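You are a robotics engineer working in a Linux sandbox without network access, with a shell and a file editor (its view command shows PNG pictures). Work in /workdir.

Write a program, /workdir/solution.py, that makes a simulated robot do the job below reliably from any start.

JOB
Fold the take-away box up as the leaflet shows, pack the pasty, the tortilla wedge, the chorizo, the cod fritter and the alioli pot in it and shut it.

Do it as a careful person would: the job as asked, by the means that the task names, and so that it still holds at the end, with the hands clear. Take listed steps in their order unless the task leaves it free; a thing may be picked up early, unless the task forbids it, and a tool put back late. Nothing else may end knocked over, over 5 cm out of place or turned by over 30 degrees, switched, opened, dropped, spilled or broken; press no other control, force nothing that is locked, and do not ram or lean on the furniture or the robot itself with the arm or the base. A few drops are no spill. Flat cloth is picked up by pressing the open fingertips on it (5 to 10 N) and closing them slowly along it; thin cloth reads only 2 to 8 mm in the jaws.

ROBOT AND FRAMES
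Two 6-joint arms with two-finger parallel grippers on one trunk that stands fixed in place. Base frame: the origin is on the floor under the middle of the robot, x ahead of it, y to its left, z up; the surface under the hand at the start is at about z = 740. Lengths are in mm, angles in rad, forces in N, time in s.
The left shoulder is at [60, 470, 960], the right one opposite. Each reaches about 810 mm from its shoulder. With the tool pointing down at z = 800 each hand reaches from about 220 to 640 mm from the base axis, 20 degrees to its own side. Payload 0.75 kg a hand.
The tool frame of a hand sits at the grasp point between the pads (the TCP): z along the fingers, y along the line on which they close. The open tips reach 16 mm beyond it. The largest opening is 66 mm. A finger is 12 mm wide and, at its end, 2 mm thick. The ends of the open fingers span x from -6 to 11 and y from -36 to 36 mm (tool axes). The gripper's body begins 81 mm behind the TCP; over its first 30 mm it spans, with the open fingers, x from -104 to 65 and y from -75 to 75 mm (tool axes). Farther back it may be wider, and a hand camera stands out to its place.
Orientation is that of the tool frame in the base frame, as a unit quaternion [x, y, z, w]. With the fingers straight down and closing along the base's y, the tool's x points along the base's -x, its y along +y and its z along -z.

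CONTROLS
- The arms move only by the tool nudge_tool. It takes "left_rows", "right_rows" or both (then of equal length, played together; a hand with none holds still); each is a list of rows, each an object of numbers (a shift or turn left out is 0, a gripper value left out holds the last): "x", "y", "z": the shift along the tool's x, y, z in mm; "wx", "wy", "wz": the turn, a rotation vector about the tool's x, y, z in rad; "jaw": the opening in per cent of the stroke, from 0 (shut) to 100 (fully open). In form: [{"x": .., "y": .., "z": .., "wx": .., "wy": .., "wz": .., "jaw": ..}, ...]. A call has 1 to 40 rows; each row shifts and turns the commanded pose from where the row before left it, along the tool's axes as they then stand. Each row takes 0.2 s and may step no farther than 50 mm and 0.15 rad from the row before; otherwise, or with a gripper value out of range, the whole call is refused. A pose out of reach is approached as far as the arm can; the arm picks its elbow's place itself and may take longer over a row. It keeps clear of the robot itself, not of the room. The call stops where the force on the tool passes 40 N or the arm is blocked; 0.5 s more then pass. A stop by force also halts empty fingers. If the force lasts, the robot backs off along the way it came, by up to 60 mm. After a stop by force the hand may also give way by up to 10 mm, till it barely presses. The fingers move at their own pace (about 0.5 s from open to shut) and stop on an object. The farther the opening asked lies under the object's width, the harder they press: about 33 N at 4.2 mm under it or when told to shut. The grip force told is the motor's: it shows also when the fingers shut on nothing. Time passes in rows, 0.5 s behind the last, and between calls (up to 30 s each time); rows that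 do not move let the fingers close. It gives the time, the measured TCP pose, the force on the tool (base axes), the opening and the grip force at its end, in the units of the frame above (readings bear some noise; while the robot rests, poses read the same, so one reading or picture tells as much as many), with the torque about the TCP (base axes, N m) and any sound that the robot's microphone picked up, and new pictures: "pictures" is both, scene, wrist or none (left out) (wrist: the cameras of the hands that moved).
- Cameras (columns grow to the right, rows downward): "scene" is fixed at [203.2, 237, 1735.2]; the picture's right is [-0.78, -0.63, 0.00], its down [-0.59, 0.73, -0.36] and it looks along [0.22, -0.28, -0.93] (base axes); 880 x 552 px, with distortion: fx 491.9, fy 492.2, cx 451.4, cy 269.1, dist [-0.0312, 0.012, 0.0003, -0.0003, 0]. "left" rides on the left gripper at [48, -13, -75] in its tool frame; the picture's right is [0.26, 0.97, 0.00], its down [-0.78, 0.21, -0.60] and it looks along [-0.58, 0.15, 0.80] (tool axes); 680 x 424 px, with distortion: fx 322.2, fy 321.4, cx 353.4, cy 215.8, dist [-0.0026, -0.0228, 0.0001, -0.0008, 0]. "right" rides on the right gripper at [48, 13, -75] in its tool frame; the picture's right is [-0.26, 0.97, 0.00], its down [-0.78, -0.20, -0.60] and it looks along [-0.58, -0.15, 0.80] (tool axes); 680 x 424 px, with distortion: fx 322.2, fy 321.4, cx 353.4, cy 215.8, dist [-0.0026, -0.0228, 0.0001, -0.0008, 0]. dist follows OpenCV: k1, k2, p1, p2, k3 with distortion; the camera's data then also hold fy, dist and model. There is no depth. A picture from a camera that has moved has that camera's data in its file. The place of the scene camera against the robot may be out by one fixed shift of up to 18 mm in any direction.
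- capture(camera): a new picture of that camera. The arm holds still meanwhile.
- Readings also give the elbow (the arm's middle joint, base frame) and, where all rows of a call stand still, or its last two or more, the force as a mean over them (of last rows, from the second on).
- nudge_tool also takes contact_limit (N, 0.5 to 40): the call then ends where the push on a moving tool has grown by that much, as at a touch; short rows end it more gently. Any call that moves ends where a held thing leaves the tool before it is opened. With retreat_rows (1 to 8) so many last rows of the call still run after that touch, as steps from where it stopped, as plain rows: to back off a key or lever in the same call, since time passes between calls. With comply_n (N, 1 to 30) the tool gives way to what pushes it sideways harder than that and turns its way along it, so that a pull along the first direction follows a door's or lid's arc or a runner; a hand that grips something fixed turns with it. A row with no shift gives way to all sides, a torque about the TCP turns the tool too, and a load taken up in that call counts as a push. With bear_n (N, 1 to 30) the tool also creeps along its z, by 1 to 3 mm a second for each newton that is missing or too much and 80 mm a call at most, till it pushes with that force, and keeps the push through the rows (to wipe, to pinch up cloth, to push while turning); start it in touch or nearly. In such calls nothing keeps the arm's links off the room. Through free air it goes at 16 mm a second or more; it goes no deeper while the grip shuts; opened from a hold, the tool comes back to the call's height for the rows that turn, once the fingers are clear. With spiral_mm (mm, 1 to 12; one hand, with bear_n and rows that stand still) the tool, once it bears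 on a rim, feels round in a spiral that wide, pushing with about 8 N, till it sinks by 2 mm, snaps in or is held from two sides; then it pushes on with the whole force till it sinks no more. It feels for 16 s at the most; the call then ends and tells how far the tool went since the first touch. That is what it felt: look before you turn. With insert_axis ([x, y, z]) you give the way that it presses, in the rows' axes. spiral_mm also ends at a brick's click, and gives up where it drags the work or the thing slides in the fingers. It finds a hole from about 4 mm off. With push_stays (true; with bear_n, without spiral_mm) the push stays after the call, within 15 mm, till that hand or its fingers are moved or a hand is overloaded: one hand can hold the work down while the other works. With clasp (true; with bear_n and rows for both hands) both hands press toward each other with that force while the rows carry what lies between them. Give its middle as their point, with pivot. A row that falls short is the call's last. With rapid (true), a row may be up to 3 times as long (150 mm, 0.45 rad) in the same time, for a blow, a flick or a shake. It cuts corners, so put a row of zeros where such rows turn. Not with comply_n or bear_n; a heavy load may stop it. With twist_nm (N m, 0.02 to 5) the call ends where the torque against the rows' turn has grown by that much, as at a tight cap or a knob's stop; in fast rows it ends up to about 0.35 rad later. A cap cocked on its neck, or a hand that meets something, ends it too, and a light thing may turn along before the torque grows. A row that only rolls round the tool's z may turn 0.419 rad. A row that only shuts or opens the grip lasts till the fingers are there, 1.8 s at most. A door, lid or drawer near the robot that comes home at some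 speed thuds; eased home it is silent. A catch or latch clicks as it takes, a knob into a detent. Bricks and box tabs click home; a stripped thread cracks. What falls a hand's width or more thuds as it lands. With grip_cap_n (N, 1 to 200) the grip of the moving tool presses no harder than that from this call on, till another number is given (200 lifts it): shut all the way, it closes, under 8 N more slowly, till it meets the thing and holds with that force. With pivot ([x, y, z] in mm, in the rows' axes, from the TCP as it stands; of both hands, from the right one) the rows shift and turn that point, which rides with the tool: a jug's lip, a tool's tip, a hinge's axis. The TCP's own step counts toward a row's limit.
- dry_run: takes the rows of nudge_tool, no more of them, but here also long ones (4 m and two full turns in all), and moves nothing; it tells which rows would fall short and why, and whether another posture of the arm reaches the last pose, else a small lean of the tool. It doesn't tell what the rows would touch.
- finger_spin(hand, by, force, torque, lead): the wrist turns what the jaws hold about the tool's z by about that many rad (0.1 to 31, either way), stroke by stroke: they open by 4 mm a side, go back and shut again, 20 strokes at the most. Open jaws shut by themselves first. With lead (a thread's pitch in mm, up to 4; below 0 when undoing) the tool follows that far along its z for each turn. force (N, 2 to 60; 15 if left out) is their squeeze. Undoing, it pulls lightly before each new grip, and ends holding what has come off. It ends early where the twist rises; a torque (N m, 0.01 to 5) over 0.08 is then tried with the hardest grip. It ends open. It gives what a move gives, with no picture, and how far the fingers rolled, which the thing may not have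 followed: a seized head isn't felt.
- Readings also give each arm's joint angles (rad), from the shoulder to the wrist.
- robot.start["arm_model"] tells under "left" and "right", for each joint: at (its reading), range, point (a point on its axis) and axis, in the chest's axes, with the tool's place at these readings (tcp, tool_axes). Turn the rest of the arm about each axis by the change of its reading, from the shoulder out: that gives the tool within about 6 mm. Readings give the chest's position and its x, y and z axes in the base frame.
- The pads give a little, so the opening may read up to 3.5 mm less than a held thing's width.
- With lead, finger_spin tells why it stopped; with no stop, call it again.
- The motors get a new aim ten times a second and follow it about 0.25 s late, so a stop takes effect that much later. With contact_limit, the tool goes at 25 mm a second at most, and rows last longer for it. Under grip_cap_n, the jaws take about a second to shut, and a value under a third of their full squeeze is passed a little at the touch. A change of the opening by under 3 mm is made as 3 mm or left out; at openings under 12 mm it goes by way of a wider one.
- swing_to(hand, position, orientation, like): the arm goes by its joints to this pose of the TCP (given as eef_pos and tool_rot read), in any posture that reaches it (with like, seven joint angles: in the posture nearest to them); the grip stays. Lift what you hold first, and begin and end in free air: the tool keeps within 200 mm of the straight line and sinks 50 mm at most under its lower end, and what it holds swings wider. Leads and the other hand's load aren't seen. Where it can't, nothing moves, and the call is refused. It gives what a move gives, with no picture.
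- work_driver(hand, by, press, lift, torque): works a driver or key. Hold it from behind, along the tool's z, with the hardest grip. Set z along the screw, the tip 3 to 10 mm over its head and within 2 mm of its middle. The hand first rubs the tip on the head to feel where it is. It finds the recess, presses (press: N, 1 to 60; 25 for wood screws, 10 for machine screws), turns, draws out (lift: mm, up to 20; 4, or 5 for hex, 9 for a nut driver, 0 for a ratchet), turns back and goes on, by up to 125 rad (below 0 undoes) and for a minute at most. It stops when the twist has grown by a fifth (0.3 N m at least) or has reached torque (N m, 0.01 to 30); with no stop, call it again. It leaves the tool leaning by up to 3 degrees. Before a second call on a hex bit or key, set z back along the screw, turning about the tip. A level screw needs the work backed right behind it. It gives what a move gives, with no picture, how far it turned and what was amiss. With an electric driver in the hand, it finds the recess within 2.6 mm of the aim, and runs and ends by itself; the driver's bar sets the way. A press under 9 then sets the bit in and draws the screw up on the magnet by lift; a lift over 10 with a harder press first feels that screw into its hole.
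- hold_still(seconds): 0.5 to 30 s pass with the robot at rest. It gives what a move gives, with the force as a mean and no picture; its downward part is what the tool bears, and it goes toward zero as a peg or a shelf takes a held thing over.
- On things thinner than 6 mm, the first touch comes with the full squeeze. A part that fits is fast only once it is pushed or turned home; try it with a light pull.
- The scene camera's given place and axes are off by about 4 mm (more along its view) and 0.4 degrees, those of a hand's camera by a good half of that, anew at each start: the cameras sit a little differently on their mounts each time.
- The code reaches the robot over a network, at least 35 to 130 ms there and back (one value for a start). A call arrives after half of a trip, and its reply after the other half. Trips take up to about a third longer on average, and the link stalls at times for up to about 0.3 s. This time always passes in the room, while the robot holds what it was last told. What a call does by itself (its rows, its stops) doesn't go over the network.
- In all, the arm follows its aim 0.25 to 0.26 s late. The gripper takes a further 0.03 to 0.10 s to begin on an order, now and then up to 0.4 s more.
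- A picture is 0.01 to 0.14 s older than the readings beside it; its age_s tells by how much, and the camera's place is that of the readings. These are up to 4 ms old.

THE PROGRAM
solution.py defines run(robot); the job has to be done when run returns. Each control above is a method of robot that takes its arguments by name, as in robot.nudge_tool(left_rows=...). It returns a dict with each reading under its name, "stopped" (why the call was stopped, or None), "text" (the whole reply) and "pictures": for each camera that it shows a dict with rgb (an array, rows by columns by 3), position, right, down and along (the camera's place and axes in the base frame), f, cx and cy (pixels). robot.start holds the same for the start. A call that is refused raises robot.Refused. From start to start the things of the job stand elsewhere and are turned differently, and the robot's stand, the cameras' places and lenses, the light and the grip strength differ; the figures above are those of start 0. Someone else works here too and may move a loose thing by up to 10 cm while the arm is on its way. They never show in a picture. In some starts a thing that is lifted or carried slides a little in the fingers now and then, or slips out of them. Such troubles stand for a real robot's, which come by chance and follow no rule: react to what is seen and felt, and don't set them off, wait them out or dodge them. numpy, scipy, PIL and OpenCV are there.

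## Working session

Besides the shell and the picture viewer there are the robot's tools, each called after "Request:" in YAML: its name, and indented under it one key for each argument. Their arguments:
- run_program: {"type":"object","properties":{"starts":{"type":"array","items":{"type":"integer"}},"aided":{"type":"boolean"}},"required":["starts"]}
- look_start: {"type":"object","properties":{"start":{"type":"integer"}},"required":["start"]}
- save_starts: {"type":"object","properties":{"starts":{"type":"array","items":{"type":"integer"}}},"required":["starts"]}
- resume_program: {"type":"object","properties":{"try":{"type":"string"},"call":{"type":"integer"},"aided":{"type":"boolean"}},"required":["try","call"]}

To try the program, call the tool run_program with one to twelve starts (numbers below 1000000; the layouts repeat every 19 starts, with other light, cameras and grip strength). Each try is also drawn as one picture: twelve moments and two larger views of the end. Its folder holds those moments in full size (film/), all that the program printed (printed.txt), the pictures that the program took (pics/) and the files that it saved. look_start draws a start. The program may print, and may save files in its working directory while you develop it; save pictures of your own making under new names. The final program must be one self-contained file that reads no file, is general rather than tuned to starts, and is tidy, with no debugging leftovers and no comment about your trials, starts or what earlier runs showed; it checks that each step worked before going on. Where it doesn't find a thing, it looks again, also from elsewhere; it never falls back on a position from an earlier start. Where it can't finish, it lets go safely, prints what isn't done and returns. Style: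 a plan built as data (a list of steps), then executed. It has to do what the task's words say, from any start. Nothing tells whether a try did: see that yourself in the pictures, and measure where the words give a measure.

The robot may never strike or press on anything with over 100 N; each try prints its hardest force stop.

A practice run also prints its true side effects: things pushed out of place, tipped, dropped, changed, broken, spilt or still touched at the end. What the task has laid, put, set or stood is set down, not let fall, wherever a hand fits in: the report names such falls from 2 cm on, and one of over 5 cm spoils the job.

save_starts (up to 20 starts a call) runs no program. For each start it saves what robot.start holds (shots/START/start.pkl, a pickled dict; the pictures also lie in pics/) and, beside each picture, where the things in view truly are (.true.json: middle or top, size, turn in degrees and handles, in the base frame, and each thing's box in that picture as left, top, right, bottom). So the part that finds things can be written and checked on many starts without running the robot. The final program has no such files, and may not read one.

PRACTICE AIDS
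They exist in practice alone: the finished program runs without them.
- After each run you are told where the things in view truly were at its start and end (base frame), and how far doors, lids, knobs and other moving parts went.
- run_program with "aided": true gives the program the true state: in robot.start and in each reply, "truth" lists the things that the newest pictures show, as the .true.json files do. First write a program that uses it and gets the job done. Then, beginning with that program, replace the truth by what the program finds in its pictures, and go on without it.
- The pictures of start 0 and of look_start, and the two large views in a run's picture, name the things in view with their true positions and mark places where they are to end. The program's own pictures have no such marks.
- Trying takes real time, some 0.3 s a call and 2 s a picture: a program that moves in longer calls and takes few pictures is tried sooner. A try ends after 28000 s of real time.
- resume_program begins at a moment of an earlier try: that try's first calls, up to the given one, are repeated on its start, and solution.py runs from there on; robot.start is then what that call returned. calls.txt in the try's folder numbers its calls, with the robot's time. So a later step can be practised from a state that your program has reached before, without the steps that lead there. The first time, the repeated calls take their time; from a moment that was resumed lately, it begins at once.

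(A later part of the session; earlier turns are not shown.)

```bash
cd /workdir; wc -l dev/*.py
```

```text
  231 dev/arm.py
   91 dev/box.py
   68 dev/cal1.py
   40 dev/cal2.py
   30 dev/cal3.py
  128 dev/ctl.py
   59 dev/dbg.py
   20 dev/e1.py
   20 dev/e2.py
   30 dev/e3.py
   36 dev/e4.py
   31 dev/e5.py
   21 dev/e6.py
   26 dev/e7.py
   29 dev/e8.py
   11 dev/e9.py
   26 dev/e_cal.py
   20 dev/e_servo.py
   31 dev/e_shape.py
    9 dev/f1.py
   24 dev/f2.py
   31 dev/fake.py
  221 dev/fold.py
  132 dev/fold_old.py
   70 dev/kin.py
   12 dev/lg.py
   18 dev/s1.py
   24 dev/servo.py
   28 dev/servo2.py
    6 dev/shp.py
   40 dev/srch.py
   38 dev/tips.py
 1601 total
```

```bash
cd /workdir/dev; cat arm.py ctl.py box.py
```

```text
"""Folds the take-away box, packs the five foods in it and shuts it."""
from typing import NamedTuple

import cv2
import numpy as np
from scipy.ndimage import map_coordinates
from scipy.optimize import least_squares
from scipy.spatial.transform import Rotation

# ---------------------------------------------------------------- geometry

EX, EY, EZ = np.eye(3)
TABLE = 740.0
rad = np.radians


class Trouble(Exception):
    """A step can't be done."""


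def vec(*v):
    return np.array(v, float)


def unit(v):
    return np.asarray(v, float) / np.linalg.norm(v)


def turn(v):
    return cv2.Rodrigues(np.asarray(v, float))[0]


def turn_vector(R):
    return Rotation.from_matrix(R).as_rotvec()


def rx(a):
    c, s = np.cos(a), np.sin(a)
    return np.array([[1, 0, 0], [0, c, -s], [0, s, c]])


def ry(a):
    c, s = np.cos(a), np.sin(a)
    return np.array([[c, 0, s], [0, 1, 0], [-s, 0, c]])


def rz(a):
    c, s = np.cos(a), np.sin(a)
    return np.array([[c, -s, 0], [s, c, 0], [0, 0, 1]])


def wrap(a):
    return (a + np.pi) % (2 * np.pi) - np.pi


def block_distance(points, low, high):
    return np.linalg.norm(np.maximum(np.maximum(low - points, points - high), 0), axis=-1)


def axes(z, y):
    """Tool axes with the fingers along z, closing as nearly along y as may be."""
    z = unit(z)
    y = unit(np.asarray(y, float) - z * np.dot(y, z))
    return np.stack([np.cross(y, z), y, z], 1)


def hand(closing, lean=0.0, toward=0.0):
    """Tool axes, in degrees: pointing down and closing along one bearing, then pointed toward another."""
    upright = axes(-EZ, rz(rad(closing)) @ EX)
    return turn(-(rz(rad(toward)) @ EY) * rad(lean)) @ upright


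# ---------------------------------------------------------------- the arms

JOINT_RANGE = np.array([[-3.054, 3.054], [-1.815, 1.2217], [0.035, 3.107],
                        [-3.054, 3.054], [-1.8326, 2.199], [-3.054, 3.054]])
UPPER_ARM, FOREARM, WRIST_TO_TCP = vec(59.55, 0, 300), 300.0, 199.7
COMPLIANCE = vec(7.6, 3.2, 3.0, 14, 4.5, 30) / 1000  # rad per N m
OPEN = 66.0


def fingertip(finger, gap):
    """Middle of a fingertip's inner edge in the tool frame; finger is -1, 1, or 0 for the point between."""
    return vec(4.2, finger * max(gap / 2 - 0.4, 0), 16)


def hand_balls(gap):
    """Balls that enclose the hand, in the tool frame: middle and radius."""
    fingers = [(x, side * (gap / 2 + y), z, r) for side in (-1, 1)
               for x, y, z, r in ((4, 2, 11, 6), (4, 5, -4, 11), (2, 9, -26, 17), (0, 12, -55, 23))]
    body = [(0, y, -103, 30) for y in (-48, 0, 48)] + [(48, y, -80, 22) for y in (-15, 15)]
    return np.array(fingers + body + [(-45, 0, -108, 30), (-78, 0, -108, 28), (0, 0, -150, 40)], float)


class Pose(NamedTuple):
    """A point of the tool (local) is to be at this point, with these axes and this opening, and to push so hard."""
    point: np.ndarray
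    axes: np.ndarray
    local: np.ndarray = fingertip(0, 0)
    gap: float = None
    push: np.ndarray = np.zeros(3)


class Arm:
    """One arm: its kinematics, how it differs from its readings, and how it trails its command."""

    def __init__(self, side, reply):
        self.side = side
        model = reply["arm_model"][side]
        self.shoulder = vec(*model["point"][1]) + np.round(reply["chest position"], -1)
        self.signs = vec(-1, 1, 1, -1, 1, -1) if side == "left" else np.ones(6)
        self.errors = np.zeros(15)  # joint offsets, shift of the base, shift and turn of the camera
        self.read(reply)
        self.take_command(self.q)

    def read(self, reply):
        self.gap = reply[self.side + "_finger_gap"]
        self.force = vec(*reply[self.side + "_wrist_force"])
        R = Rotation.from_quat(reply[self.side + "_tool_rot"]).as_matrix()
        listed = vec(*reply[self.side + "_joint angles"])[[0, 1, 3, 4, 5, 6]] * self.signs
        q = self.inverse(vec(*reply[self.side + "_eef_pos"]), R, listed[4] < 0)
        self.q = q if q is not None and np.abs(q - listed).max() < 0.03 else listed

    def chain(self, q):
        """Points on the six axes, their directions, and the tool's pose."""
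        waist = rz(q[0])
        upper = waist @ ry(q[1])
        fore = upper @ ry(q[2])
        rolled = fore @ rz(q[3])
        R = rolled @ ry(q[4]) @ rz(q[5])
        elbow = self.shoulder + upper @ UPPER_ARM
        wrist = elbow + fore[:, 2] * FOREARM
        points = [self.shoulder, self.shoulder, elbow, wrist, wrist, wrist]
        directions = [EZ, waist[:, 1], waist[:, 1], fore[:, 2], rolled[:, 1], R[:, 2]]
        return points, directions, wrist + R[:, 2] * WRIST_TO_TCP, R

    def forward(self, q):
        return self.chain(q)[2:]

    def inverse(self, p, R, flipped=False):
        w = p - R[:, 2] * WRIST_TO_TCP - self.shoulder
        length, crook = np.linalg.norm(UPPER_ARM), np.arctan2(UPPER_ARM[0], UPPER_ARM[2])
        cosine = (w @ w - length ** 2 - FOREARM ** 2) / (2 * length * FOREARM)
        if abs(cosine) > 1:
            return None
        bend = np.arccos(cosine)
        q0 = np.arctan2(w[1], w[0])
        q1 = (np.arctan2(np.hypot(w[0], w[1]), w[2]) - crook
              - np.arctan2(FOREARM * np.sin(bend), length + FOREARM * cosine))
        M = (rz(q0) @ ry(q1 + bend + crook)).T @ R
        q3, q4, q5 = np.arctan2(M[1, 2], M[0, 2]), np.arccos(np.clip(M[2, 2], -1, 1)), np.arctan2(M[2, 1], -M[2, 0])
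        if flipped:
            q3, q4, q5 = wrap(q3 + np.pi), -q4, wrap(q5 + np.pi)
        return vec(q0, q1, bend + crook, q3, q4, q5)

    def pose(self, q=None, errors=None):
        """Where the tool truly is at these readings."""
        e = self.errors if errors is None else errors
        p, R = self.forward((self.q if q is None else q) + e[:6])
        return p + e[6:9], R

    def point(self, local):
        p, R = self.pose()
        return p + R @ local

    def balls(self, q, gap):
        points, _, p, R = self.chain(q + self.errors[:6])
        local = hand_balls(gap)
        middles = np.vstack([p + local[:, :3] @ R.T, np.linspace(points[3], points[2], 5)])
        return middles + self.errors[6:9], np.r_[local[:, 3], [40] * 5]

    def solve(self, p, R):
        """The readings that put the tool truly there, or None where the joints can't do it."""
        q = self.inverse(p - self.errors[6:9], R)
        if q is None:
            return None
        q = q - self.errors[:6]
        inside = np.minimum(q - JOINT_RANGE[:, 0], JOINT_RANGE[:, 1] - q).min() > 0.04
        return q if inside and q[2] > 0.35 and q[4] > 0.12 else None

    def reach(self, p, R):
        q = self.solve(p, R)
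        if q is None:
            raise Trouble(f"the {self.side} hand can't reach {np.round(p)}")
        return q

    def lag(self, q):
        """Reading minus command, per joint, while it turns forward and while it turns backward."""
        points, directions, _, R = self.chain(q)
        elbow, wrist = points[2], points[3]
        masses = [(0.79, 0.3 * self.shoulder + 0.7 * elbow), (0.73, 0.37 * elbow + 0.63 * wrist),
                  (0.72, wrist + 91 * R[:, 2] - 12 * R[:, 0])]
        out = np.cross(directions[1], EZ)
        shoulder = sum(m * (c - self.shoulder) @ out for m, c in masses) * 9.81e-3
        bend = sum(m * (c - elbow) @ out for m, c in masses[1:]) * 9.81e-3
        roll = 0.08 * np.cross(masses[2][1] - wrist, -EZ) @ directions[3]
        return (vec(-3, 1.5 + 0.5 * shoulder, -4 + bend, roll - 3, -3.8, -2.5) / 1000,
                vec(3, 4 + 4.25 * shoulder, -1.2 + 5.9 * max(bend, 0), roll + 3, 3.8, 2.5) / 1000)

    def strain(self, q, point, push):
        """How far the joints give when the tool pushes at this point."""
        points, directions = self.chain(q)[:2]
        return COMPLIANCE * [d @ np.cross(point - a, push) / 1000 for a, d in zip(points, directions)]

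    def commands(self, path, last):
        """Joint commands under which the soft joints run on from last along this path."""
        out = []
        for q in path:
            self.heading = np.clip(self.heading + (q - last) / 0.003, 0, 1)
            ahead, behind = self.lag(q)
            out.append(q - behind + self.heading * (behind - ahead))
            last = q
        return out

    def take_command(self, q):
        """Notes a joint command that was reached by other means than a known path."""
        ahead, behind = self.lag(q)
        self.command, self.aim, self.strained, self.push = self.forward(q), self.q, self.q, np.zeros(3)
        self.heading = np.clip((behind - (self.q - q)) / (behind - ahead), 0, 1)

    def rows(self, commands, gaps):
        p, R = self.command
        out = []
        for q, gap in zip(commands, gaps):
            P, Q = self.forward(q)
            row = dict(zip(("x", "y", "z", "wx", "wy", "wz"), map(float, np.r_[R.T @ (P - p), turn_vector(R.T @ Q)])))
            if gap is not None:
                row["jaw"] = float(np.clip(gap / OPEN * 100, 0, 100))
            out.append(row)
            p, R = P, Q
        return out


STAND = vec(-400, -900, 0), vec(170, 900, 833)
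TRAY_SIDE = vec(230, -400, 0), vec(670, -90, 777)
LEAFLET = 600.0  # its foot is no nearer than this, and it leans back


class Rig:
    """The robot: moves its arms and takes its pictures."""

    def __init__(self, robot):
        self.robot = robot
        self.arms = {side: Arm(side, robot.start) for side in ("left", "right")}
        self.left, self.right = self.arms.values()
        self.reply = robot.start

    def call(self, name, **arguments):
        self.reply = getattr(self.robot, name)(**arguments)
        for arm in self.arms.values():
            arm.read(self.reply)
        return self.reply

    def anchor(self, arm):
        """Gives the arm an absolute command where it stands, so that the rows have a known origin."""
        q = arm.q - sum(arm.lag(arm.q)) / 2
        p, R = arm.forward(q)
        like = np.insert(q * arm.signs, 2, 0.0)
        self.call("swing_to", hand=arm.side, position=p.tolist(), like=like.tolist(),
                  orientation=Rotation.from_matrix(R).as_quat().tolist())
        arm.take_command(q)

    def play(self, paths, free=False, **options):
        """Runs each arm along its path of (joint readings, their strain, opening, push), a row for each."""
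        for first in range(0, len(next(iter(paths.values()))), 40):
            rows, ends = {}, {}
            for arm, path in paths.items():
                joints, strains, gaps, pushes = zip(*path[first:first + 40])
                strained = np.add(joints, strains)
                commands = arm.commands(strained, arm.q if free and not first else arm.strained)
                rows[arm.side + "_rows"] = arm.rows(commands, gaps)
                ends[arm] = arm.forward(commands[-1]), joints[-1], strained[-1], pushes[-1]
            reply = self.call("nudge_tool", **rows, **options)
            stop = reply["stopped"] or next((reply[key] for key in reply if "out of reach" in key), None)
            if stop:
                for arm in paths:
                    arm.take_command(arm.q)
                raise Trouble(stop)
            for arm, end in ends.items():
                arm.command, arm.aim, arm.strained, arm.push = end

    def together(self, moves, step=20.0, **options):
        """Moves each tool straight through its poses, in step with the other."""
        paths = {arm: [] for arm in moves}
        now = {arm: (*arm.pose(arm.aim), arm.push) for arm in moves}
        for poses in zip(*moves.values()):
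            count = 1
            for (p, R, before), (target, Q, local, _, push) in zip(now.values(), poses):
                count = max(count, np.linalg.norm(target - p - R @ local) / step, np.linalg.norm(push - before) / 7,
                            np.linalg.norm(turn_vector(R.T @ Q)) * max(150 / step, 9))
            count = int(np.ceil(count))
            for arm, (target, Q, local, gap, push) in zip(moves, poses):
                p, R, before = now[arm]
                start, swing = p + R @ local, turn_vector(R.T @ Q)
                for t in np.arange(1, count + 1) / count:
                    S, point, force = R @ turn(swing * t), start + (target - start) * t, before + (push - before) * t
                    q = arm.reach(point - S @ local, S)
                    paths[arm].append((q, arm.strain(q, point, force), gap, force))
                now[arm] = target - Q @ local, Q, push
        self.play(paths, **options)

    def line(self, arm, poses, **options):
        self.together({arm: poses}, **options)

    def clearance(self, arm, gap, box):
        """A function that tells, for a list of postures, how far the arm keeps from all that is known to be there."""
        other = self.right if arm is self.left else self.left
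        middles, radii = other.balls(other.q, other.gap)
        card = box.distances() if box else None

        def measure(postures):
            points, sizes = map(np.concatenate, zip(*(arm.balls(q, gap) for q in postures)))
            rooms = [points[:, 2] - TABLE, (LEAFLET - points[:, 0] + 0.36 * (points[:, 2] - TABLE)) * 0.94,
                     block_distance(points, *STAND), block_distance(points, *TRAY_SIDE),
                     (np.linalg.norm(points[:, None] - middles, axis=2) - radii).min(1)]
            room = np.min(rooms + ([card(points)] if card else []), 0) - sizes
            return room.reshape(len(postures), -1).min(1)

        return measure

    def travel(self, arm, pose, box):
        """Goes through free air, joint by joint evenly, and by way of other postures where something is in the way."""
        start, goal = arm.aim, arm.reach(pose.point - pose.axes @ pose.local, pose.axes)
        measure = self.clearance(arm, max(arm.gap, pose.gap or 0), box)
        ends = measure([start, goal])

        def postures(vias):
            corners, path = [start, *vias, goal], []
            for a, b in zip(corners, corners[1:]):
                count = int(np.ceil(max(np.abs(b - a)[:3].sum() / 0.07, np.abs(b - a)[3:].sum() / 0.1, 1)))
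                path += list(np.linspace(a, b, count + 1)[1:])
            return path

        def shortfall(path):
            rows = np.arange(1, len(path) + 1)
            wanted = np.minimum(np.minimum(ends[0] - 2 + 2 * rows, ends[1] - 2 + 2 * (len(path) - rows)), 35)
            return (wanted - measure(path)).max()

        def drawn(q):
            p, R = arm.pose(q)
            ways = [arm.solve(p + up * EZ - back * R[:, 2], R) for up, back in ((50, 0), (110, 0), (0, 60), (170, 0))]
            return [way for way in ways if way is not None] + [q - lift * vec(0, 1, 0, 0, 0, 0) for lift in (0.2, 0.4)]

        firsts, lasts = drawn(start), drawn(goal)
        routes = [[]] + [[q] for q in firsts + lasts] + [[a, b] for a in firsts for b in lasts]
        routes += [[a, (a + b) / 2 - vec(0, lift, 0, 0, 0, 0), b] for a in firsts for b in lasts for lift in (0.25, 0.5)]
        best, least = None, np.inf
        for path in sorted(map(postures, routes), key=len):
            short = shortfall(path) if np.min(path, 0)[1] > -1.2 else np.inf
            if short < least:
                best, least = path, short
            if least <= 0:
                break
        if least > 25:
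            raise Trouble(f"the {arm.side} hand finds no free way")
        self.play({arm: [(q, np.zeros(6), pose.gap, np.zeros(3)) for q in best]}, free=True)

    def picture(self, camera):
        return self.robot.capture(camera=camera)["pictures"][camera]


# ---------------------------------------------------------------- the box

CARD = 3.0


def mirrored(half):
    return half + [(-x, y) for x, y in reversed(half)]


def blank_panels():
    """Each panel of the flat blank: its parent, a point on its crease, the way out from there, and its outline.

    The origin is the middle of the floor; y points to the front wall and x to the far side.
    """
    panels = {
        "floor": (None, (0, 0), (0, 1), mirrored([(96.5, 101.5), (96.5, -101.5)])),
        "front": ("floor", (0, 101.5), (0, 1), mirrored([(97, 149.5), (97, 101.5)])),
        "rim": ("front", (0, 149.5), (0, 1), mirrored([(93, 156.3), (93, 149.5)])),
        "liner": ("rim", (0, 156.3), (0, 1),
                  mirrored([(37, 203), (38, 206), (70, 206), (71, 203), (91, 203), (93, 156.3)])),
        "back": ("floor", (0, -101.5), (0, -1), mirrored([(96.5, -101.5), (96.5, -149.5)])),
        "lid": ("back", (0, -149.5), (0, -1), mirrored([(92, -149.5), (92, -342.5)])),
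        "flap": ("lid", (0, -342.5), (0, -1), mirrored([(89, -342.5), (76, -382.5)])),
    }
    paired = {
        "side": ("floor", (96.5, 0), (1, 0), [(96.5, 100), (144.5, 100), (144.5, -100), (96.5, -100)]),
        "front ear": ("side", (121, 98), (0, 1), [(99, 158), (133, 158), (143, 138), (143, 98), (99, 98)]),
        "back ear": ("side", (121, -98), (0, -1), [(99, -98), (143, -98), (143, -134), (133, -154), (99, -154)]),
        "wing": ("lid", (92, -255), (1, 0),
                 [(92, -154), (105, -160.5), (116, -171), (132, -198), (132, -321), (92, -337)]),
    }
    for where, sign in (("near ", -1), ("far ", 1)):
        for name, (parent, point, out, outline) in paired.items():
            flip = vec(sign, 1)
            panels[where + name] = (where + parent if parent in paired else parent, flip * point, flip * out,
                                    (flip * outline)[::sign])
    return {name: (parent, vec(*point, CARD / 2), vec(*out, 0), np.array(outline, float))
            for name, (parent, point, out, outline) in panels.items()}


PANELS = blank_panels()


class Box:
    """Where the floor of the box is, and how far each crease is folded, in degrees."""

    def __init__(self, p, R, folds=None):
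        self.p, self.R, self.folds = p, R, dict(folds or {})

    @property
    def yaw(self):
        return np.degrees(np.arctan2(self.R[1, 0], self.R[0, 0]))

    def lying(self, x, y, yaw):
        return Box(vec(x, y, TABLE), rz(rad(yaw)), self.folds)

    def folded(self, folds):
        return Box(self.p, self.R, {**self.folds, **folds})

    def tipped(self, point, axis, angle):
        """The box turned as a whole about a line of its own."""
        R = self.R @ turn(axis * rad(angle))
        return Box(self.p + (self.R - R) @ point, R, self.folds)

    def frame(self, panel="floor"):
        """The shift and turn that take this panel from the flat drawing to its place."""
        parent, point, out, _ = PANELS[panel]
        if parent is None:
            return self.p, self.R
        p, R = self.frame(parent)
        fold = turn(np.cross(out, EZ) * rad(self.folds.get(panel, 0)))
        return p + R @ (point - fold @ point), R @ fold

    def place(self, point, panel="floor"):
        p, R = self.frame(panel)
        return p + np.asarray(point, float) @ R.T

    def distances(self):
        """A function that tells how far points are from the card."""
        slabs = [(*self.frame(name), outline.min(0), outline.max(0)) for name, (*_, outline) in PANELS.items()]

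        def measure(points):
            nearest = np.full(len(points), np.inf)
            for p, R, low, high in slabs:
                local = (points - p) @ R
                nearest = np.minimum(nearest, block_distance(local, np.r_[low, 0], np.r_[high, CARD]))
            return nearest

        return measure
```

```bash
cd /workdir/dev; cat fold.py dbg.py e9.py e6.py
```

```text
def steps(*marks, by=5.0):
    """Values that run from each mark to the next in even steps, without the first."""
    return np.concatenate([np.linspace(a, b, int(abs(b - a) / by) + 2)[1:] for a, b in zip(marks, marks[1:])])


class Crease:
    """The plane across a crease, for one hand: out runs toward the free edge of the unfolded panel."""

    def __init__(self, box, panel, inner, shift=(0, 0, 0)):
        parent, point, out, _ = PANELS[panel]
        self.origin = box.place(point + shift, parent)
        R = box.frame(parent)[1]
        self.out, self.up, self.inner = R @ out, R[:, 2], inner

    def way(self, angle):
        return np.cos(rad(angle)) * self.out + np.sin(rad(angle)) * self.up

    def on(self, angle, r, lift=0.0):
        """A point of the panel, r from the crease and lift above its middle plane."""
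        return self.origin + r * self.way(angle) + lift * self.way(angle + 90)

    def tool(self, angle):
        """Jaws across the crease, the fingers pointing at it along the panel as folded by this angle."""
        return axes(-self.way(angle), self.inner * self.way(angle + 90))


class Grip(NamedTuple):
    """A hold on the faces of a panel: where the fingertips lie on the flat blank, and where they point."""
    panel: str
    spot: tuple
    bearing: float
    inner: int

    def pose(self, box, back=0.0, gap=None, push=np.zeros(3)):
        p, R = box.frame(self.panel)
        tool = R @ axes(rz(rad(self.bearing)) @ EX, self.inner * EZ)
        return Pose(p + R @ vec(*self.spot, CARD / 2) - back * tool[:, 2], tool, gap=gap, push=push)


FLAP = Grip("flap", (0, -355), 90, 1)


def slide(rig, arm, box, goal, closing=0):
    """Presses both fingertips on the floor of the box and takes it along to the goal."""

    def pose(b, z, press=0):
        return Pose(b.place(z * EZ), hand(b.yaw + closing), gap=OPEN, push=-press * EZ)

    rig.travel(arm, pose(box, 75), box)
    rig.line(arm, [pose(box, 10)], step=15)
    rig.line(arm, [pose(box, CARD), pose(box, CARD, 12)], step=3)
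    rig.line(arm, [pose(goal, CARD, 12)], step=10)
    rig.line(arm, [pose(goal, CARD), pose(goal, 10), pose(goal, 75)], step=15)


def lift_lid(rig, box, top=58, x=-20):
    """The left hand holds the back wall down while one right finger bears on the end of the flap and raises it."""
    left, right = rig.left, rig.right

    def pin(z, press=0):
        return Pose(box.place((x, -125, z)), box.R @ hand(180, 33, -90), vec(-0.6, 0, 16), OPEN, -press * EZ)

    rig.travel(left, pin(70), box)
    rig.line(left, [pin(12)], step=15)
    rig.line(left, [pin(CARD), pin(CARD, 22)], step=3)
    crease, length = Crease(box, "lid", 1, (x, 0, 0)), 233

    def tip(angle, back=-2, lift=-1.0, down=0, push=0, tool=None):
        return Pose(crease.on(angle, length + back, lift), crease.tool(tool or 77 - angle / 3), fingertip(-1, OPEN), OPEN,
                    -down * EZ - push * crease.way(angle))

    rig.travel(right, tip(0, 10, 80), box)
    rig.line(right, [tip(0, 10, 8)], step=15)
    rig.line(right, [tip(0, 8), tip(0, 8, down=16)], step=3)
    rig.line(right, [tip(0, down=16)] + [tip(0, down=d, push=19) for d in (16, 13, 10, 7, 4, 2, 0)]
             + [tip(a, push=19) for a in np.r_[steps(0, 3, by=1), steps(3, 29, by=2.5)]], step=12); say('raised', right)
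    rig.line(right, [tip(a, push=19) for a in steps(29, 9, by=4)] + [tip(9), tip(9, 14), tip(0, 14, 4, tool=55)]); say('back', right)

    def hook(a):
        return tip(a, np.interp(a, (0, 40), (-6, -26)), tool=np.interp(a, (20, 60), (55, 42)))

    rig.line(right, [tip(0, -6, 4, tool=55)] + [hook(a) for a in steps(0, top, by=4)]); say('top', right)
    rig.line(right, [hook(a) for a in steps(top, 20, by=6)], step=30)
    rig.line(right, [FLAP.pose(box.folded({"lid": 27, "flap": 8}), gap=g) for g in (OPEN, 0, 0, 0)], grip_cap_n=200); say('held', right)
    rig.line(left, [pin(CARD), pin(10), pin(90)], step=15); say('lid', right)
    return box.folded({"lid": 27, "flap": 8})


def rolled(box, edge, angle):
    """The box rolled about a lengthwise edge that stays on the table."""
    return box.tipped(vec(edge, 0, 0), EY * np.sign(edge), angle)


def take_askew(rig, box, grip, edge, folds, roll=27, skew=32):
    """The right hand rolls the box to bring a panel off the table; the left takes it and both lay the box down again."""
    left, right = rig.left, rig.right
    rig.line(right, [FLAP.pose(rolled(box, edge, a)) for a in steps(0, roll)]); fresh(); say('rolled', right)

    def at(tilt, angle, **options):
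        return grip.pose(rolled(box, edge, tilt).folded(folds(angle)), **options)

    rig.travel(left, at(roll - 2, skew, back=75, gap=OPEN), rolled(box, edge, roll))
    rig.line(left, [at(roll - 2, skew)], step=15); say('around')
    rig.line(left, [at(roll - 2, skew, gap=0)] * 4, grip_cap_n=200, pictures='both'); say('shut')
    tilts = steps(roll - 2, 0, by=3)
    rig.together({left: [at(a, skew + (roll - 2 - a) * 1.4) for a in tilts],
                  right: [FLAP.pose(rolled(box, edge, a)) for a in tilts]}, step=30); say('laid')
    return skew + (roll - 2) * 1.4


def fold_side(rig, box, grip, edge):
    arm = rig.left

    def at(angle, **options):
        return grip.pose(box.folded({grip.panel: angle}), **options)

    angle = take_askew(rig, box, grip, edge, lambda a: {grip.panel: a})
    rig.line(arm, [at(a, push=-3 * EZ) for a in steps(angle, 141)], step=30); say('over')
    rig.call('hold_still', seconds=3)
    rig.line(arm, [at(a) for a in steps(141, 84, by=7)], step=30)
    rig.line(arm, [at(84, gap=30)] * 2 + [at(82, back=80)]); say('free')
    return box.folded({grip.panel: 81})


def drag(rig, box, x, y, yaw=0):
    goal = box.lying(x, y, yaw)
    rig.line(rig.right, [FLAP.pose(goal)], step=15)
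    return goal


NEAR = Grip("near side", (-123, 0), 15, 1)
FAR = Grip("far side", (124, 40), 205, 1)


def fold_ear(rig, box, grip, top=155, wait=3):
    arm = rig.left

    def at(angle, **options):
        return grip.pose(box.folded({grip.panel: angle}), **options)

    rig.travel(arm, at(0, back=50, gap=40), box)
    rig.line(arm, [at(0)], step=15)
    rig.line(arm, [at(0, gap=0)] * 3 + [at(a) for a in steps(0, top, by=6)], step=30); say('over'); rig.call('hold_still', seconds=wait)
    rig.line(arm, [at(a) for a in steps(top, 100, by=6)] + [at(92, gap=26), at(85), at(85, back=50)], step=30); say('free')
    return box.folded({grip.panel: 84})


EARS = [Grip("far back ear", (126, -128), 180, 1), Grip("far front ear", (126, 128), 180, -1),
        Grip("near front ear", (-126, 128), 0, -1), Grip("near back ear", (-126, -128), 0, 1)]

LINER = Grip("liner", (0, 182), -90, -1)


def front(wall, rim, liner):
    return {"front": wall, "rim": rim, "liner": liner}


def raise_front(rig, box, roll=25):
    left, right = rig.left, rig.right

    def at(wall, rim, liner, along=0, down=0, tilt=0, **options):
        shape = rolled(box, -96.5, tilt).folded(front(wall, rim, liner))
        return LINER.pose(shape, push=-along * shape.frame("front")[1][:, 1] - down * EZ, **options)

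    def sweep(a, b, count):
        return [at(*values) for values in np.linspace(a, b, count + 1)[1:]]

    rig.line(right, [FLAP.pose(rolled(box, -96.5, a)) for a in steps(0, roll)]); fresh(); say('rolled', right)
    first = 11, 13, 11, 0, 0, roll - 2
    rig.travel(left, at(*first, back=75, gap=OPEN), rolled(box, -96.5, roll))
    rig.line(left, [at(*first)], step=15); say('around')
    rig.line(left, [at(*first, gap=0)] * 4, grip_cap_n=200, pictures='both'); say('shut')
    laid = 24, 32, 13, 14, 0, 0
    rig.line(left, sweep(first, (15, 14, 12, 10, 0, roll - 2), 2))
    rig.together({left: sweep((15, 14, 12, 10, 0, roll - 2), laid, 8),
                  right: [FLAP.pose(rolled(box, -96.5, a)) for a in np.linspace(roll - 2, 0, 9)[1:]]}, step=30); say('laid')
    box = box.folded({"lid": 52})
    rig.line(right, [FLAP.pose(box.folded({"lid": a})) for a in steps(27, 52)], step=30)
    keys = [laid[:5], (38, 74, 14, 12, 0), (14, 118, 14, 8, 3), (30, 104, 10, 10, 0), (66, 76, 5, 10, 0), (34, 70, 5, 0, 0)]
    for a, b in zip(keys, keys[1:]):
        rig.line(left, sweep(a, b, int(np.abs(np.subtract(b, a)).max() / 5) + 1), step=30); say(str(b))
        if b[1] > 110:
            rig.call('hold_still', seconds=3)
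    rig.line(left, [at(32, 70, 5, gap=30)] * 2 + [at(32, 70, 5, back=60)], step=30); say('free')
    return box.folded(front(30, 70, 4))


def roll_over(rig, box, x=0):
    arm = rig.left

    def outer(wall, height):
        return box.folded({"front": wall}).place((x, 101.5 + height, 0), "front")

    def tool(lean):
        return box.R @ axes(rx(-rad(lean)) @ -EZ, EY)

    def behind(wall, push=0, back=0):
        R = tool(4)
        return Pose(outer(wall, 49) + (np.interp(wall, (30, 90), (9, 10)) - back) * R[:, 2], R, fingertip(1, OPEN), OPEN,
                    -push * (box.R[:, 1] + 0.25 * EZ))

    def astride(wall, depth, lean, gap, down, inward):
        return Pose(outer(wall, 48 - depth), tool(lean), fingertip(1, gap), gap, -inward * box.R[:, 1] - down * EZ)

    start = box.folds["front"]
    ready = behind(start)._replace(point=behind(start).point + 8 * box.R[:, 1])
    rig.travel(arm, ready._replace(point=ready.point + 70 * EZ), box)
    rig.line(arm, [ready] + [behind(w, 7 * min((w - start) / 30, 1)) for w in steps(start, 80)], step=12); say('A')
    keys = [(80, 8, 4, OPEN, 2, 7), (80, 8, 52, OPEN, 2, 7), (80, 8, 52, 42, 2, 6), (77, 8, 10, 42, 7, 2), (90, 8, 10, 42, 7, 12),
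            (90, 8, 36, 42, 2, 12), (90, 9, 12, 38, 6, 10), (90, 20, 8, 34, 10, 8), (90, 28, 4, 24, 8, 8), (90, 32, 0, 13, 6, 8)]
    for a, b in zip(keys, keys[1:]):
        count = int(np.abs(np.subtract(b, a) / vec(3, 3, 6, 5, 4, 4)).max()) + 1
        rig.line(arm, [astride(*values) for values in np.linspace(a, b, count + 1)[1:]]); say(str(b))
    rig.line(arm, [astride(90, 32, 0, 9, 6, 6)._replace(gap=0)] * 4, pictures='both'); say('E')
    end = astride(90, 32, 0, 9, 0, 0)
    end = end._replace(gap=30, point=end.point - 4.5 * box.R[:, 1], local=fingertip(0, 0))
    rig.line(arm, [end] * 3); say('open')
    rig.line(arm, [end._replace(point=end.point + 80 * EZ)]); say('out')
    return box.folded(front(90, 90, 90))

import pickle, os
np.set_printoptions(precision=1,suppress=True,linewidth=200)
SHORT={'right side':'sideN','left side':'sideF','right front ear':'earNf','left front ear':'earFf','right back ear':'earNb','left back ear':'earFb','front wall':'front','wall top':'top','inner wall':'inner','back wall':'back','lid':'lid','right lid wing':'wingN','left lid wing':'wingF','lid flap':'flap'}
class Spy:
    """Logs each call; keeps the latest truth."""
    def __init__(s,robot,start=None):
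        s.r=robot; s.start=start or robot.start; s.Refused=robot.Refused; s.log=[]; s.ang={}; s.n=0; s.box=None; s.things={}; s.see(robot.start)
    def see(s,r):
        s.fresh={}
        for t in r.get('truth',[]):
            s.things[t['name']]=t
            if t['name']=='take-away box': s.box=t
            if 'now' in t and t['name'][14:] in SHORT: s.ang[SHORT[t['name'][14:]]]=s.fresh[SHORT[t['name'][14:]]]=t['now']
        if any(w in r.get('text','') for w in ('sound','heard','click','thud')): print('   SOUND',[l for l in r['text'].split('\n') if any(w in l for w in ('sound','heard','click','thud'))],[k for k in r if 'sound' in k or 'heard' in k])
    def __getattr__(s,name):
        def f(**k):
            r=getattr(s.r,name)(**k); s.n+=1; s.see(r); s.log.append((name,k,{a:b for a,b in r.items() if a!='pictures'})); return r
        return f
    def frame(s): return np.r_[s.box['centre'][:2],TABLE],rz(rad(s.box['yaw']-180))
    def state(s): return (f"#{s.n} box {[int(x) for x in s.box['centre']]} y{s.box['yaw']:.0f} t{s.box['tilt']:.0f} " if s.box else f'#{s.n} ')+' '.join(f"{k}={v:.0f}{'' if k in s.fresh else '?'}" for k,v in s.ang.items() if abs(v)>1.9 and k in s.fresh and k not in G.get('hide',()))
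def checkpoint(spy,rig,name,extra=None):
    pickle.dump(dict(n=spy.n,arms=rig.arms and {k:a.__dict__ for k,a in rig.arms.items()},ang=spy.ang,extra=extra),open(f'ck_{name}.pkl','wb')); print('CHECKPOINT',name,spy.n)
def begin(robot,ck=None,start=0):
    spy=Spy(robot)
    if 'arm_model' not in robot.start: spy.start=dict(robot.start,arm_model=pickle.load(open('/workdir/shots/0/start.pkl','rb'))['arm_model'])
    rig=Rig(spy); extra=None
    if ck:
        d=pickle.load(open('/workdir/runs/'+ck,'rb')); spy.n=d['n']; spy.ang={**d['ang'],**spy.ang}; extra=d['extra']
        for k,a in d['arms'].items(): rig.arms[k].__dict__.update(a)
    elif start is not None:
        for k,e in pickle.load(open('/workdir/dev/errs.pkl','rb'))[start].items(): rig.arms[k].errors=e
    return spy,rig,extra
G={}
LONG={'sideN':'near side','sideF':'far side','earNf':'near front ear','earFf':'far front ear','earNb':'near back ear','earFb':'far back ear','top':'rim','inner':'liner','wingN':'near wing','wingF':'far wing'}
def say(tag,arm=None):
    spy,rig=G['spy'],G['rig']; arm=arm or G.get('arm') or rig.left
    print(tag,spy.state(),'| gap',arm.gap,'F',np.round(arm.force).astype(int),'gf %.0f'%rig.reply[arm.side+'_gripper_force'])
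def truebox():
    spy=G['spy']; b=spy.box
    return Box(None,None,{LONG.get(k,k):v for k,v in spy.ang.items()}).lying(b['centre'][0],b['centre'][1],(b['yaw']%360)-180)
_begin=begin
def begin(*a,**k):
    r=_begin(*a,**k); G['spy'],G['rig']=r[:2]; return r
def fresh():
    G['rig'].call('nudge_tool',left_rows=[{}],pictures='scene')
def which(robot):
    for s in (0,13,16):
        if np.allclose(pickle.load(open(f'/workdir/shots/{s}/start.pkl','rb'))['left_eef_pos'],robot.start['left_eef_pos'],atol=3): return s
def _pitch():
    fresh(); z=G['spy'].box['centre'][2]; return np.degrees(np.arcsin((z-741.5)/149.5))
def _where(box,pitch):
    b=truebox(); d=149.5*(1-np.cos(rad(pitch))); return Box(b.place((0,d,0)),b.R,box.folds)
G['pitch'],G['where']=_pitch,_where
def look(name='scene'): G['rig'].picture(name)
def seen_floated():
    pitch=_pitch(); return _where(truebox(),pitch),pitch
def seen(box):
    fresh(); t=truebox(); return Box(t.p,t.R,box.folds)
def run(robot):
    spy,rig,f=begin(robot,ck='054_start0/ck_ears.pkl'); L,R=rig.left,rig.right
    G['hide']=('flap','lid','earNb','earFb')
    try:
        b=seen(Box(None,None,f))
        b=raise_front(rig,b); b=seen(b)
        checkpoint(spy,rig,'front',b.folds)
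        b=roll_over(rig,b); look()
        checkpoint(spy,rig,'rolled',b.folds)
    except Trouble as e: print(e)
    finally: pickle.dump(spy.log,open('log.pkl','wb'))
def run(robot):
    spy,rig,_=begin(robot,start=which(robot)); L,R=rig.left,rig.right
    try:
        rig.anchor(L); rig.anchor(R)
        b=truebox(); slide(rig,L,b,b.lying(380,350,-3)); fresh()
        b=lift_lid(rig,truebox())
        G['hide']=('flap','lid'); checkpoint(spy,rig,'lid',b.folds)
        b=seen(drag(rig,b,425,320))
        b=fold_side(rig,b,NEAR,144.5); b=iron_side(rig,seen(b),'near side')
        b=seen(drag(rig,b,350,335))
        b=fold_side(rig,b,FAR,-96.5); b=iron_side(rig,seen(b),'far side')
        b=seen(drag(rig,b,390,330))
        for g in EARS: b=fold_ear(rig,seen(b),g)
        b=seen(drag(rig,b,400,300))
        G['hide']+=('earNb','earFb'); checkpoint(spy,rig,'ears',b.folds)
        b=raise_front(rig,b); look(); b=seen(b); say('front')
        checkpoint(spy,rig,'front',b.folds)
        b=roll_over(rig,b); look()
        checkpoint(spy,rig,'rolled',b.folds)
    except Trouble as e: print(e)
    finally: pickle.dump(spy.log,open('log.pkl','wb'))
```

```bash
cd /workdir; ls runs/057_start0 runs/057_start0/pics | head -50; tail -25 runs/057_start0/printed.txt; ls view start0/pics
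```

```text
runs/057_start0:
calls.txt
ck_front.pkl
film
film.png
log.pkl
pics
printed.txt
solution.py

runs/057_start0/pics:
105_scene.json
105_scene.png
106_scene.json
106_scene.png
108_scene.json
108_scene.png
111_left.json
111_left.png
111_scene.json
111_scene.png
123_scene.json
123_scene.png
rolled #80 box [390, 303, 781] y180 t24 sideN=82 sideF=80 | gap 1.7 F [ 5  4 -5] gf 33
around #82 box [391, 301, 781] y179 t24 earFf=84 earNf=86 | gap 65.8 F [1 3 3] gf 0
shut #83 box [391, 302, 780] y179 t23 front=9 top=12 earFf=84 earNf=86 inner=12 | gap 2.0 F [1 3 3] gf 33
laid #85 box [404, 296, 742] y-179 t0 front=22 top=30 earFf=84 earNf=86 inner=15 | gap 1.7 F [-8  4  5] gf 33
(38, 74, 14, 12, 0) #87 box [403, 295, 741] y-179 t0 sideN=82 sideF=80 front=31 top=83 earFf=84 earNf=86 inner=11 | gap 1.7 F [-6  7  4] gf 33
(14, 118, 14, 8, 3) #88 box [403, 295, 741] y-179 t0 sideN=82 sideF=80 front=11 top=124 earFf=87 earNf=87 inner=10 | gap 1.7 F [-5  6  6] gf 33
(30, 104, 10, 10, 0) #90 box [403, 295, 742] y-179 t0 sideN=81 sideF=79 front=26 top=113 earFf=90 earNf=88 inner=5 | gap 1.7 F [ 6  0 -6] gf 33
(66, 76, 5, 10, 0) #91 box [403, 295, 742] y-179 t0 sideN=81 sideF=79 front=50 top=94 earFf=84 earNf=86 inner=3 | gap 1.7 F [-6 10  4] gf 33
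(34, 70, 5, 0, 0) #92 box [404, 301, 743] y-180 t1 front=29 top=78 earFf=84 earNf=86 | gap 1.7 F [ 7 -2 -4] gf 33
free #93 box [402, 305, 742] y-180 t0 front=22 top=71 earFf=84 earNf=86 | gap 29.7 F [-1  1 -5] gf 0
CHECKPOINT front 94
A #96 box [402, 302, 741] y-180 t0 sideN=81 sideF=79 front=75 top=70 earFf=87 earNf=86 | gap 66.1 F [-2  4 -4] gf 1
(80, 8, 52, 66.0, 2, 7) #97 box [402, 302, 742] y-180 t0 sideN=81 sideF=79 front=74 top=68 earFf=86 earNf=86 | gap 66.1 F [-7  1  3] gf 1
(80, 8, 52, 42, 2, 6) #98 box [402, 302, 741] y-180 t0 sideN=81 sideF=79 front=77 top=67 earFf=87 earNf=87 | gap 42.3 F [-6  1  4] gf 1
(77, 8, 10, 42, 7, 2) #99 box [402, 302, 741] y-180 t0 sideN=91 sideF=91 front=82 top=96 earFf=102 earNf=100 inner=7 | gap 42.3 F [-3  2  4] gf 0
(90, 8, 10, 42, 7, 12) #100 box [402, 302, 742] y-180 t0 sideN=90 sideF=90 front=91 top=89 earFf=103 earNf=101 inner=4 | gap 42.8 F [2 6 1] gf 2
(90, 8, 36, 42, 2, 12) #101 box [402, 302, 742] y-180 t0 sideN=90 sideF=89 front=91 top=72 earFf=93 earNf=93 | gap 42.8 F [-6  3  3] gf 2
(90, 9, 12, 38, 6, 10) #102 box [402, 302, 742] y-179 t0 sideN=90 sideF=90 front=90 top=92 earFf=91 earNf=91 inner=6 | gap 37.8 F [-2  4 -3] gf 2
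(90, 20, 8, 34, 10, 8) #103 box [402, 302, 741] y-180 t0 sideN=90 sideF=90 front=90 top=99 earFf=90 earNf=90 inner=26 | gap 33.6 F [-3  4 10] gf 4
stopped in row 3 (left hand): the held thing left the tool; the commanded pose is now the measured one
start0/pics:
000_left.json
000_left.png
000_right.json
000_right.png
000_scene.json
000_scene.png

view:
a.png
b.png
s1.png
s16.png
```

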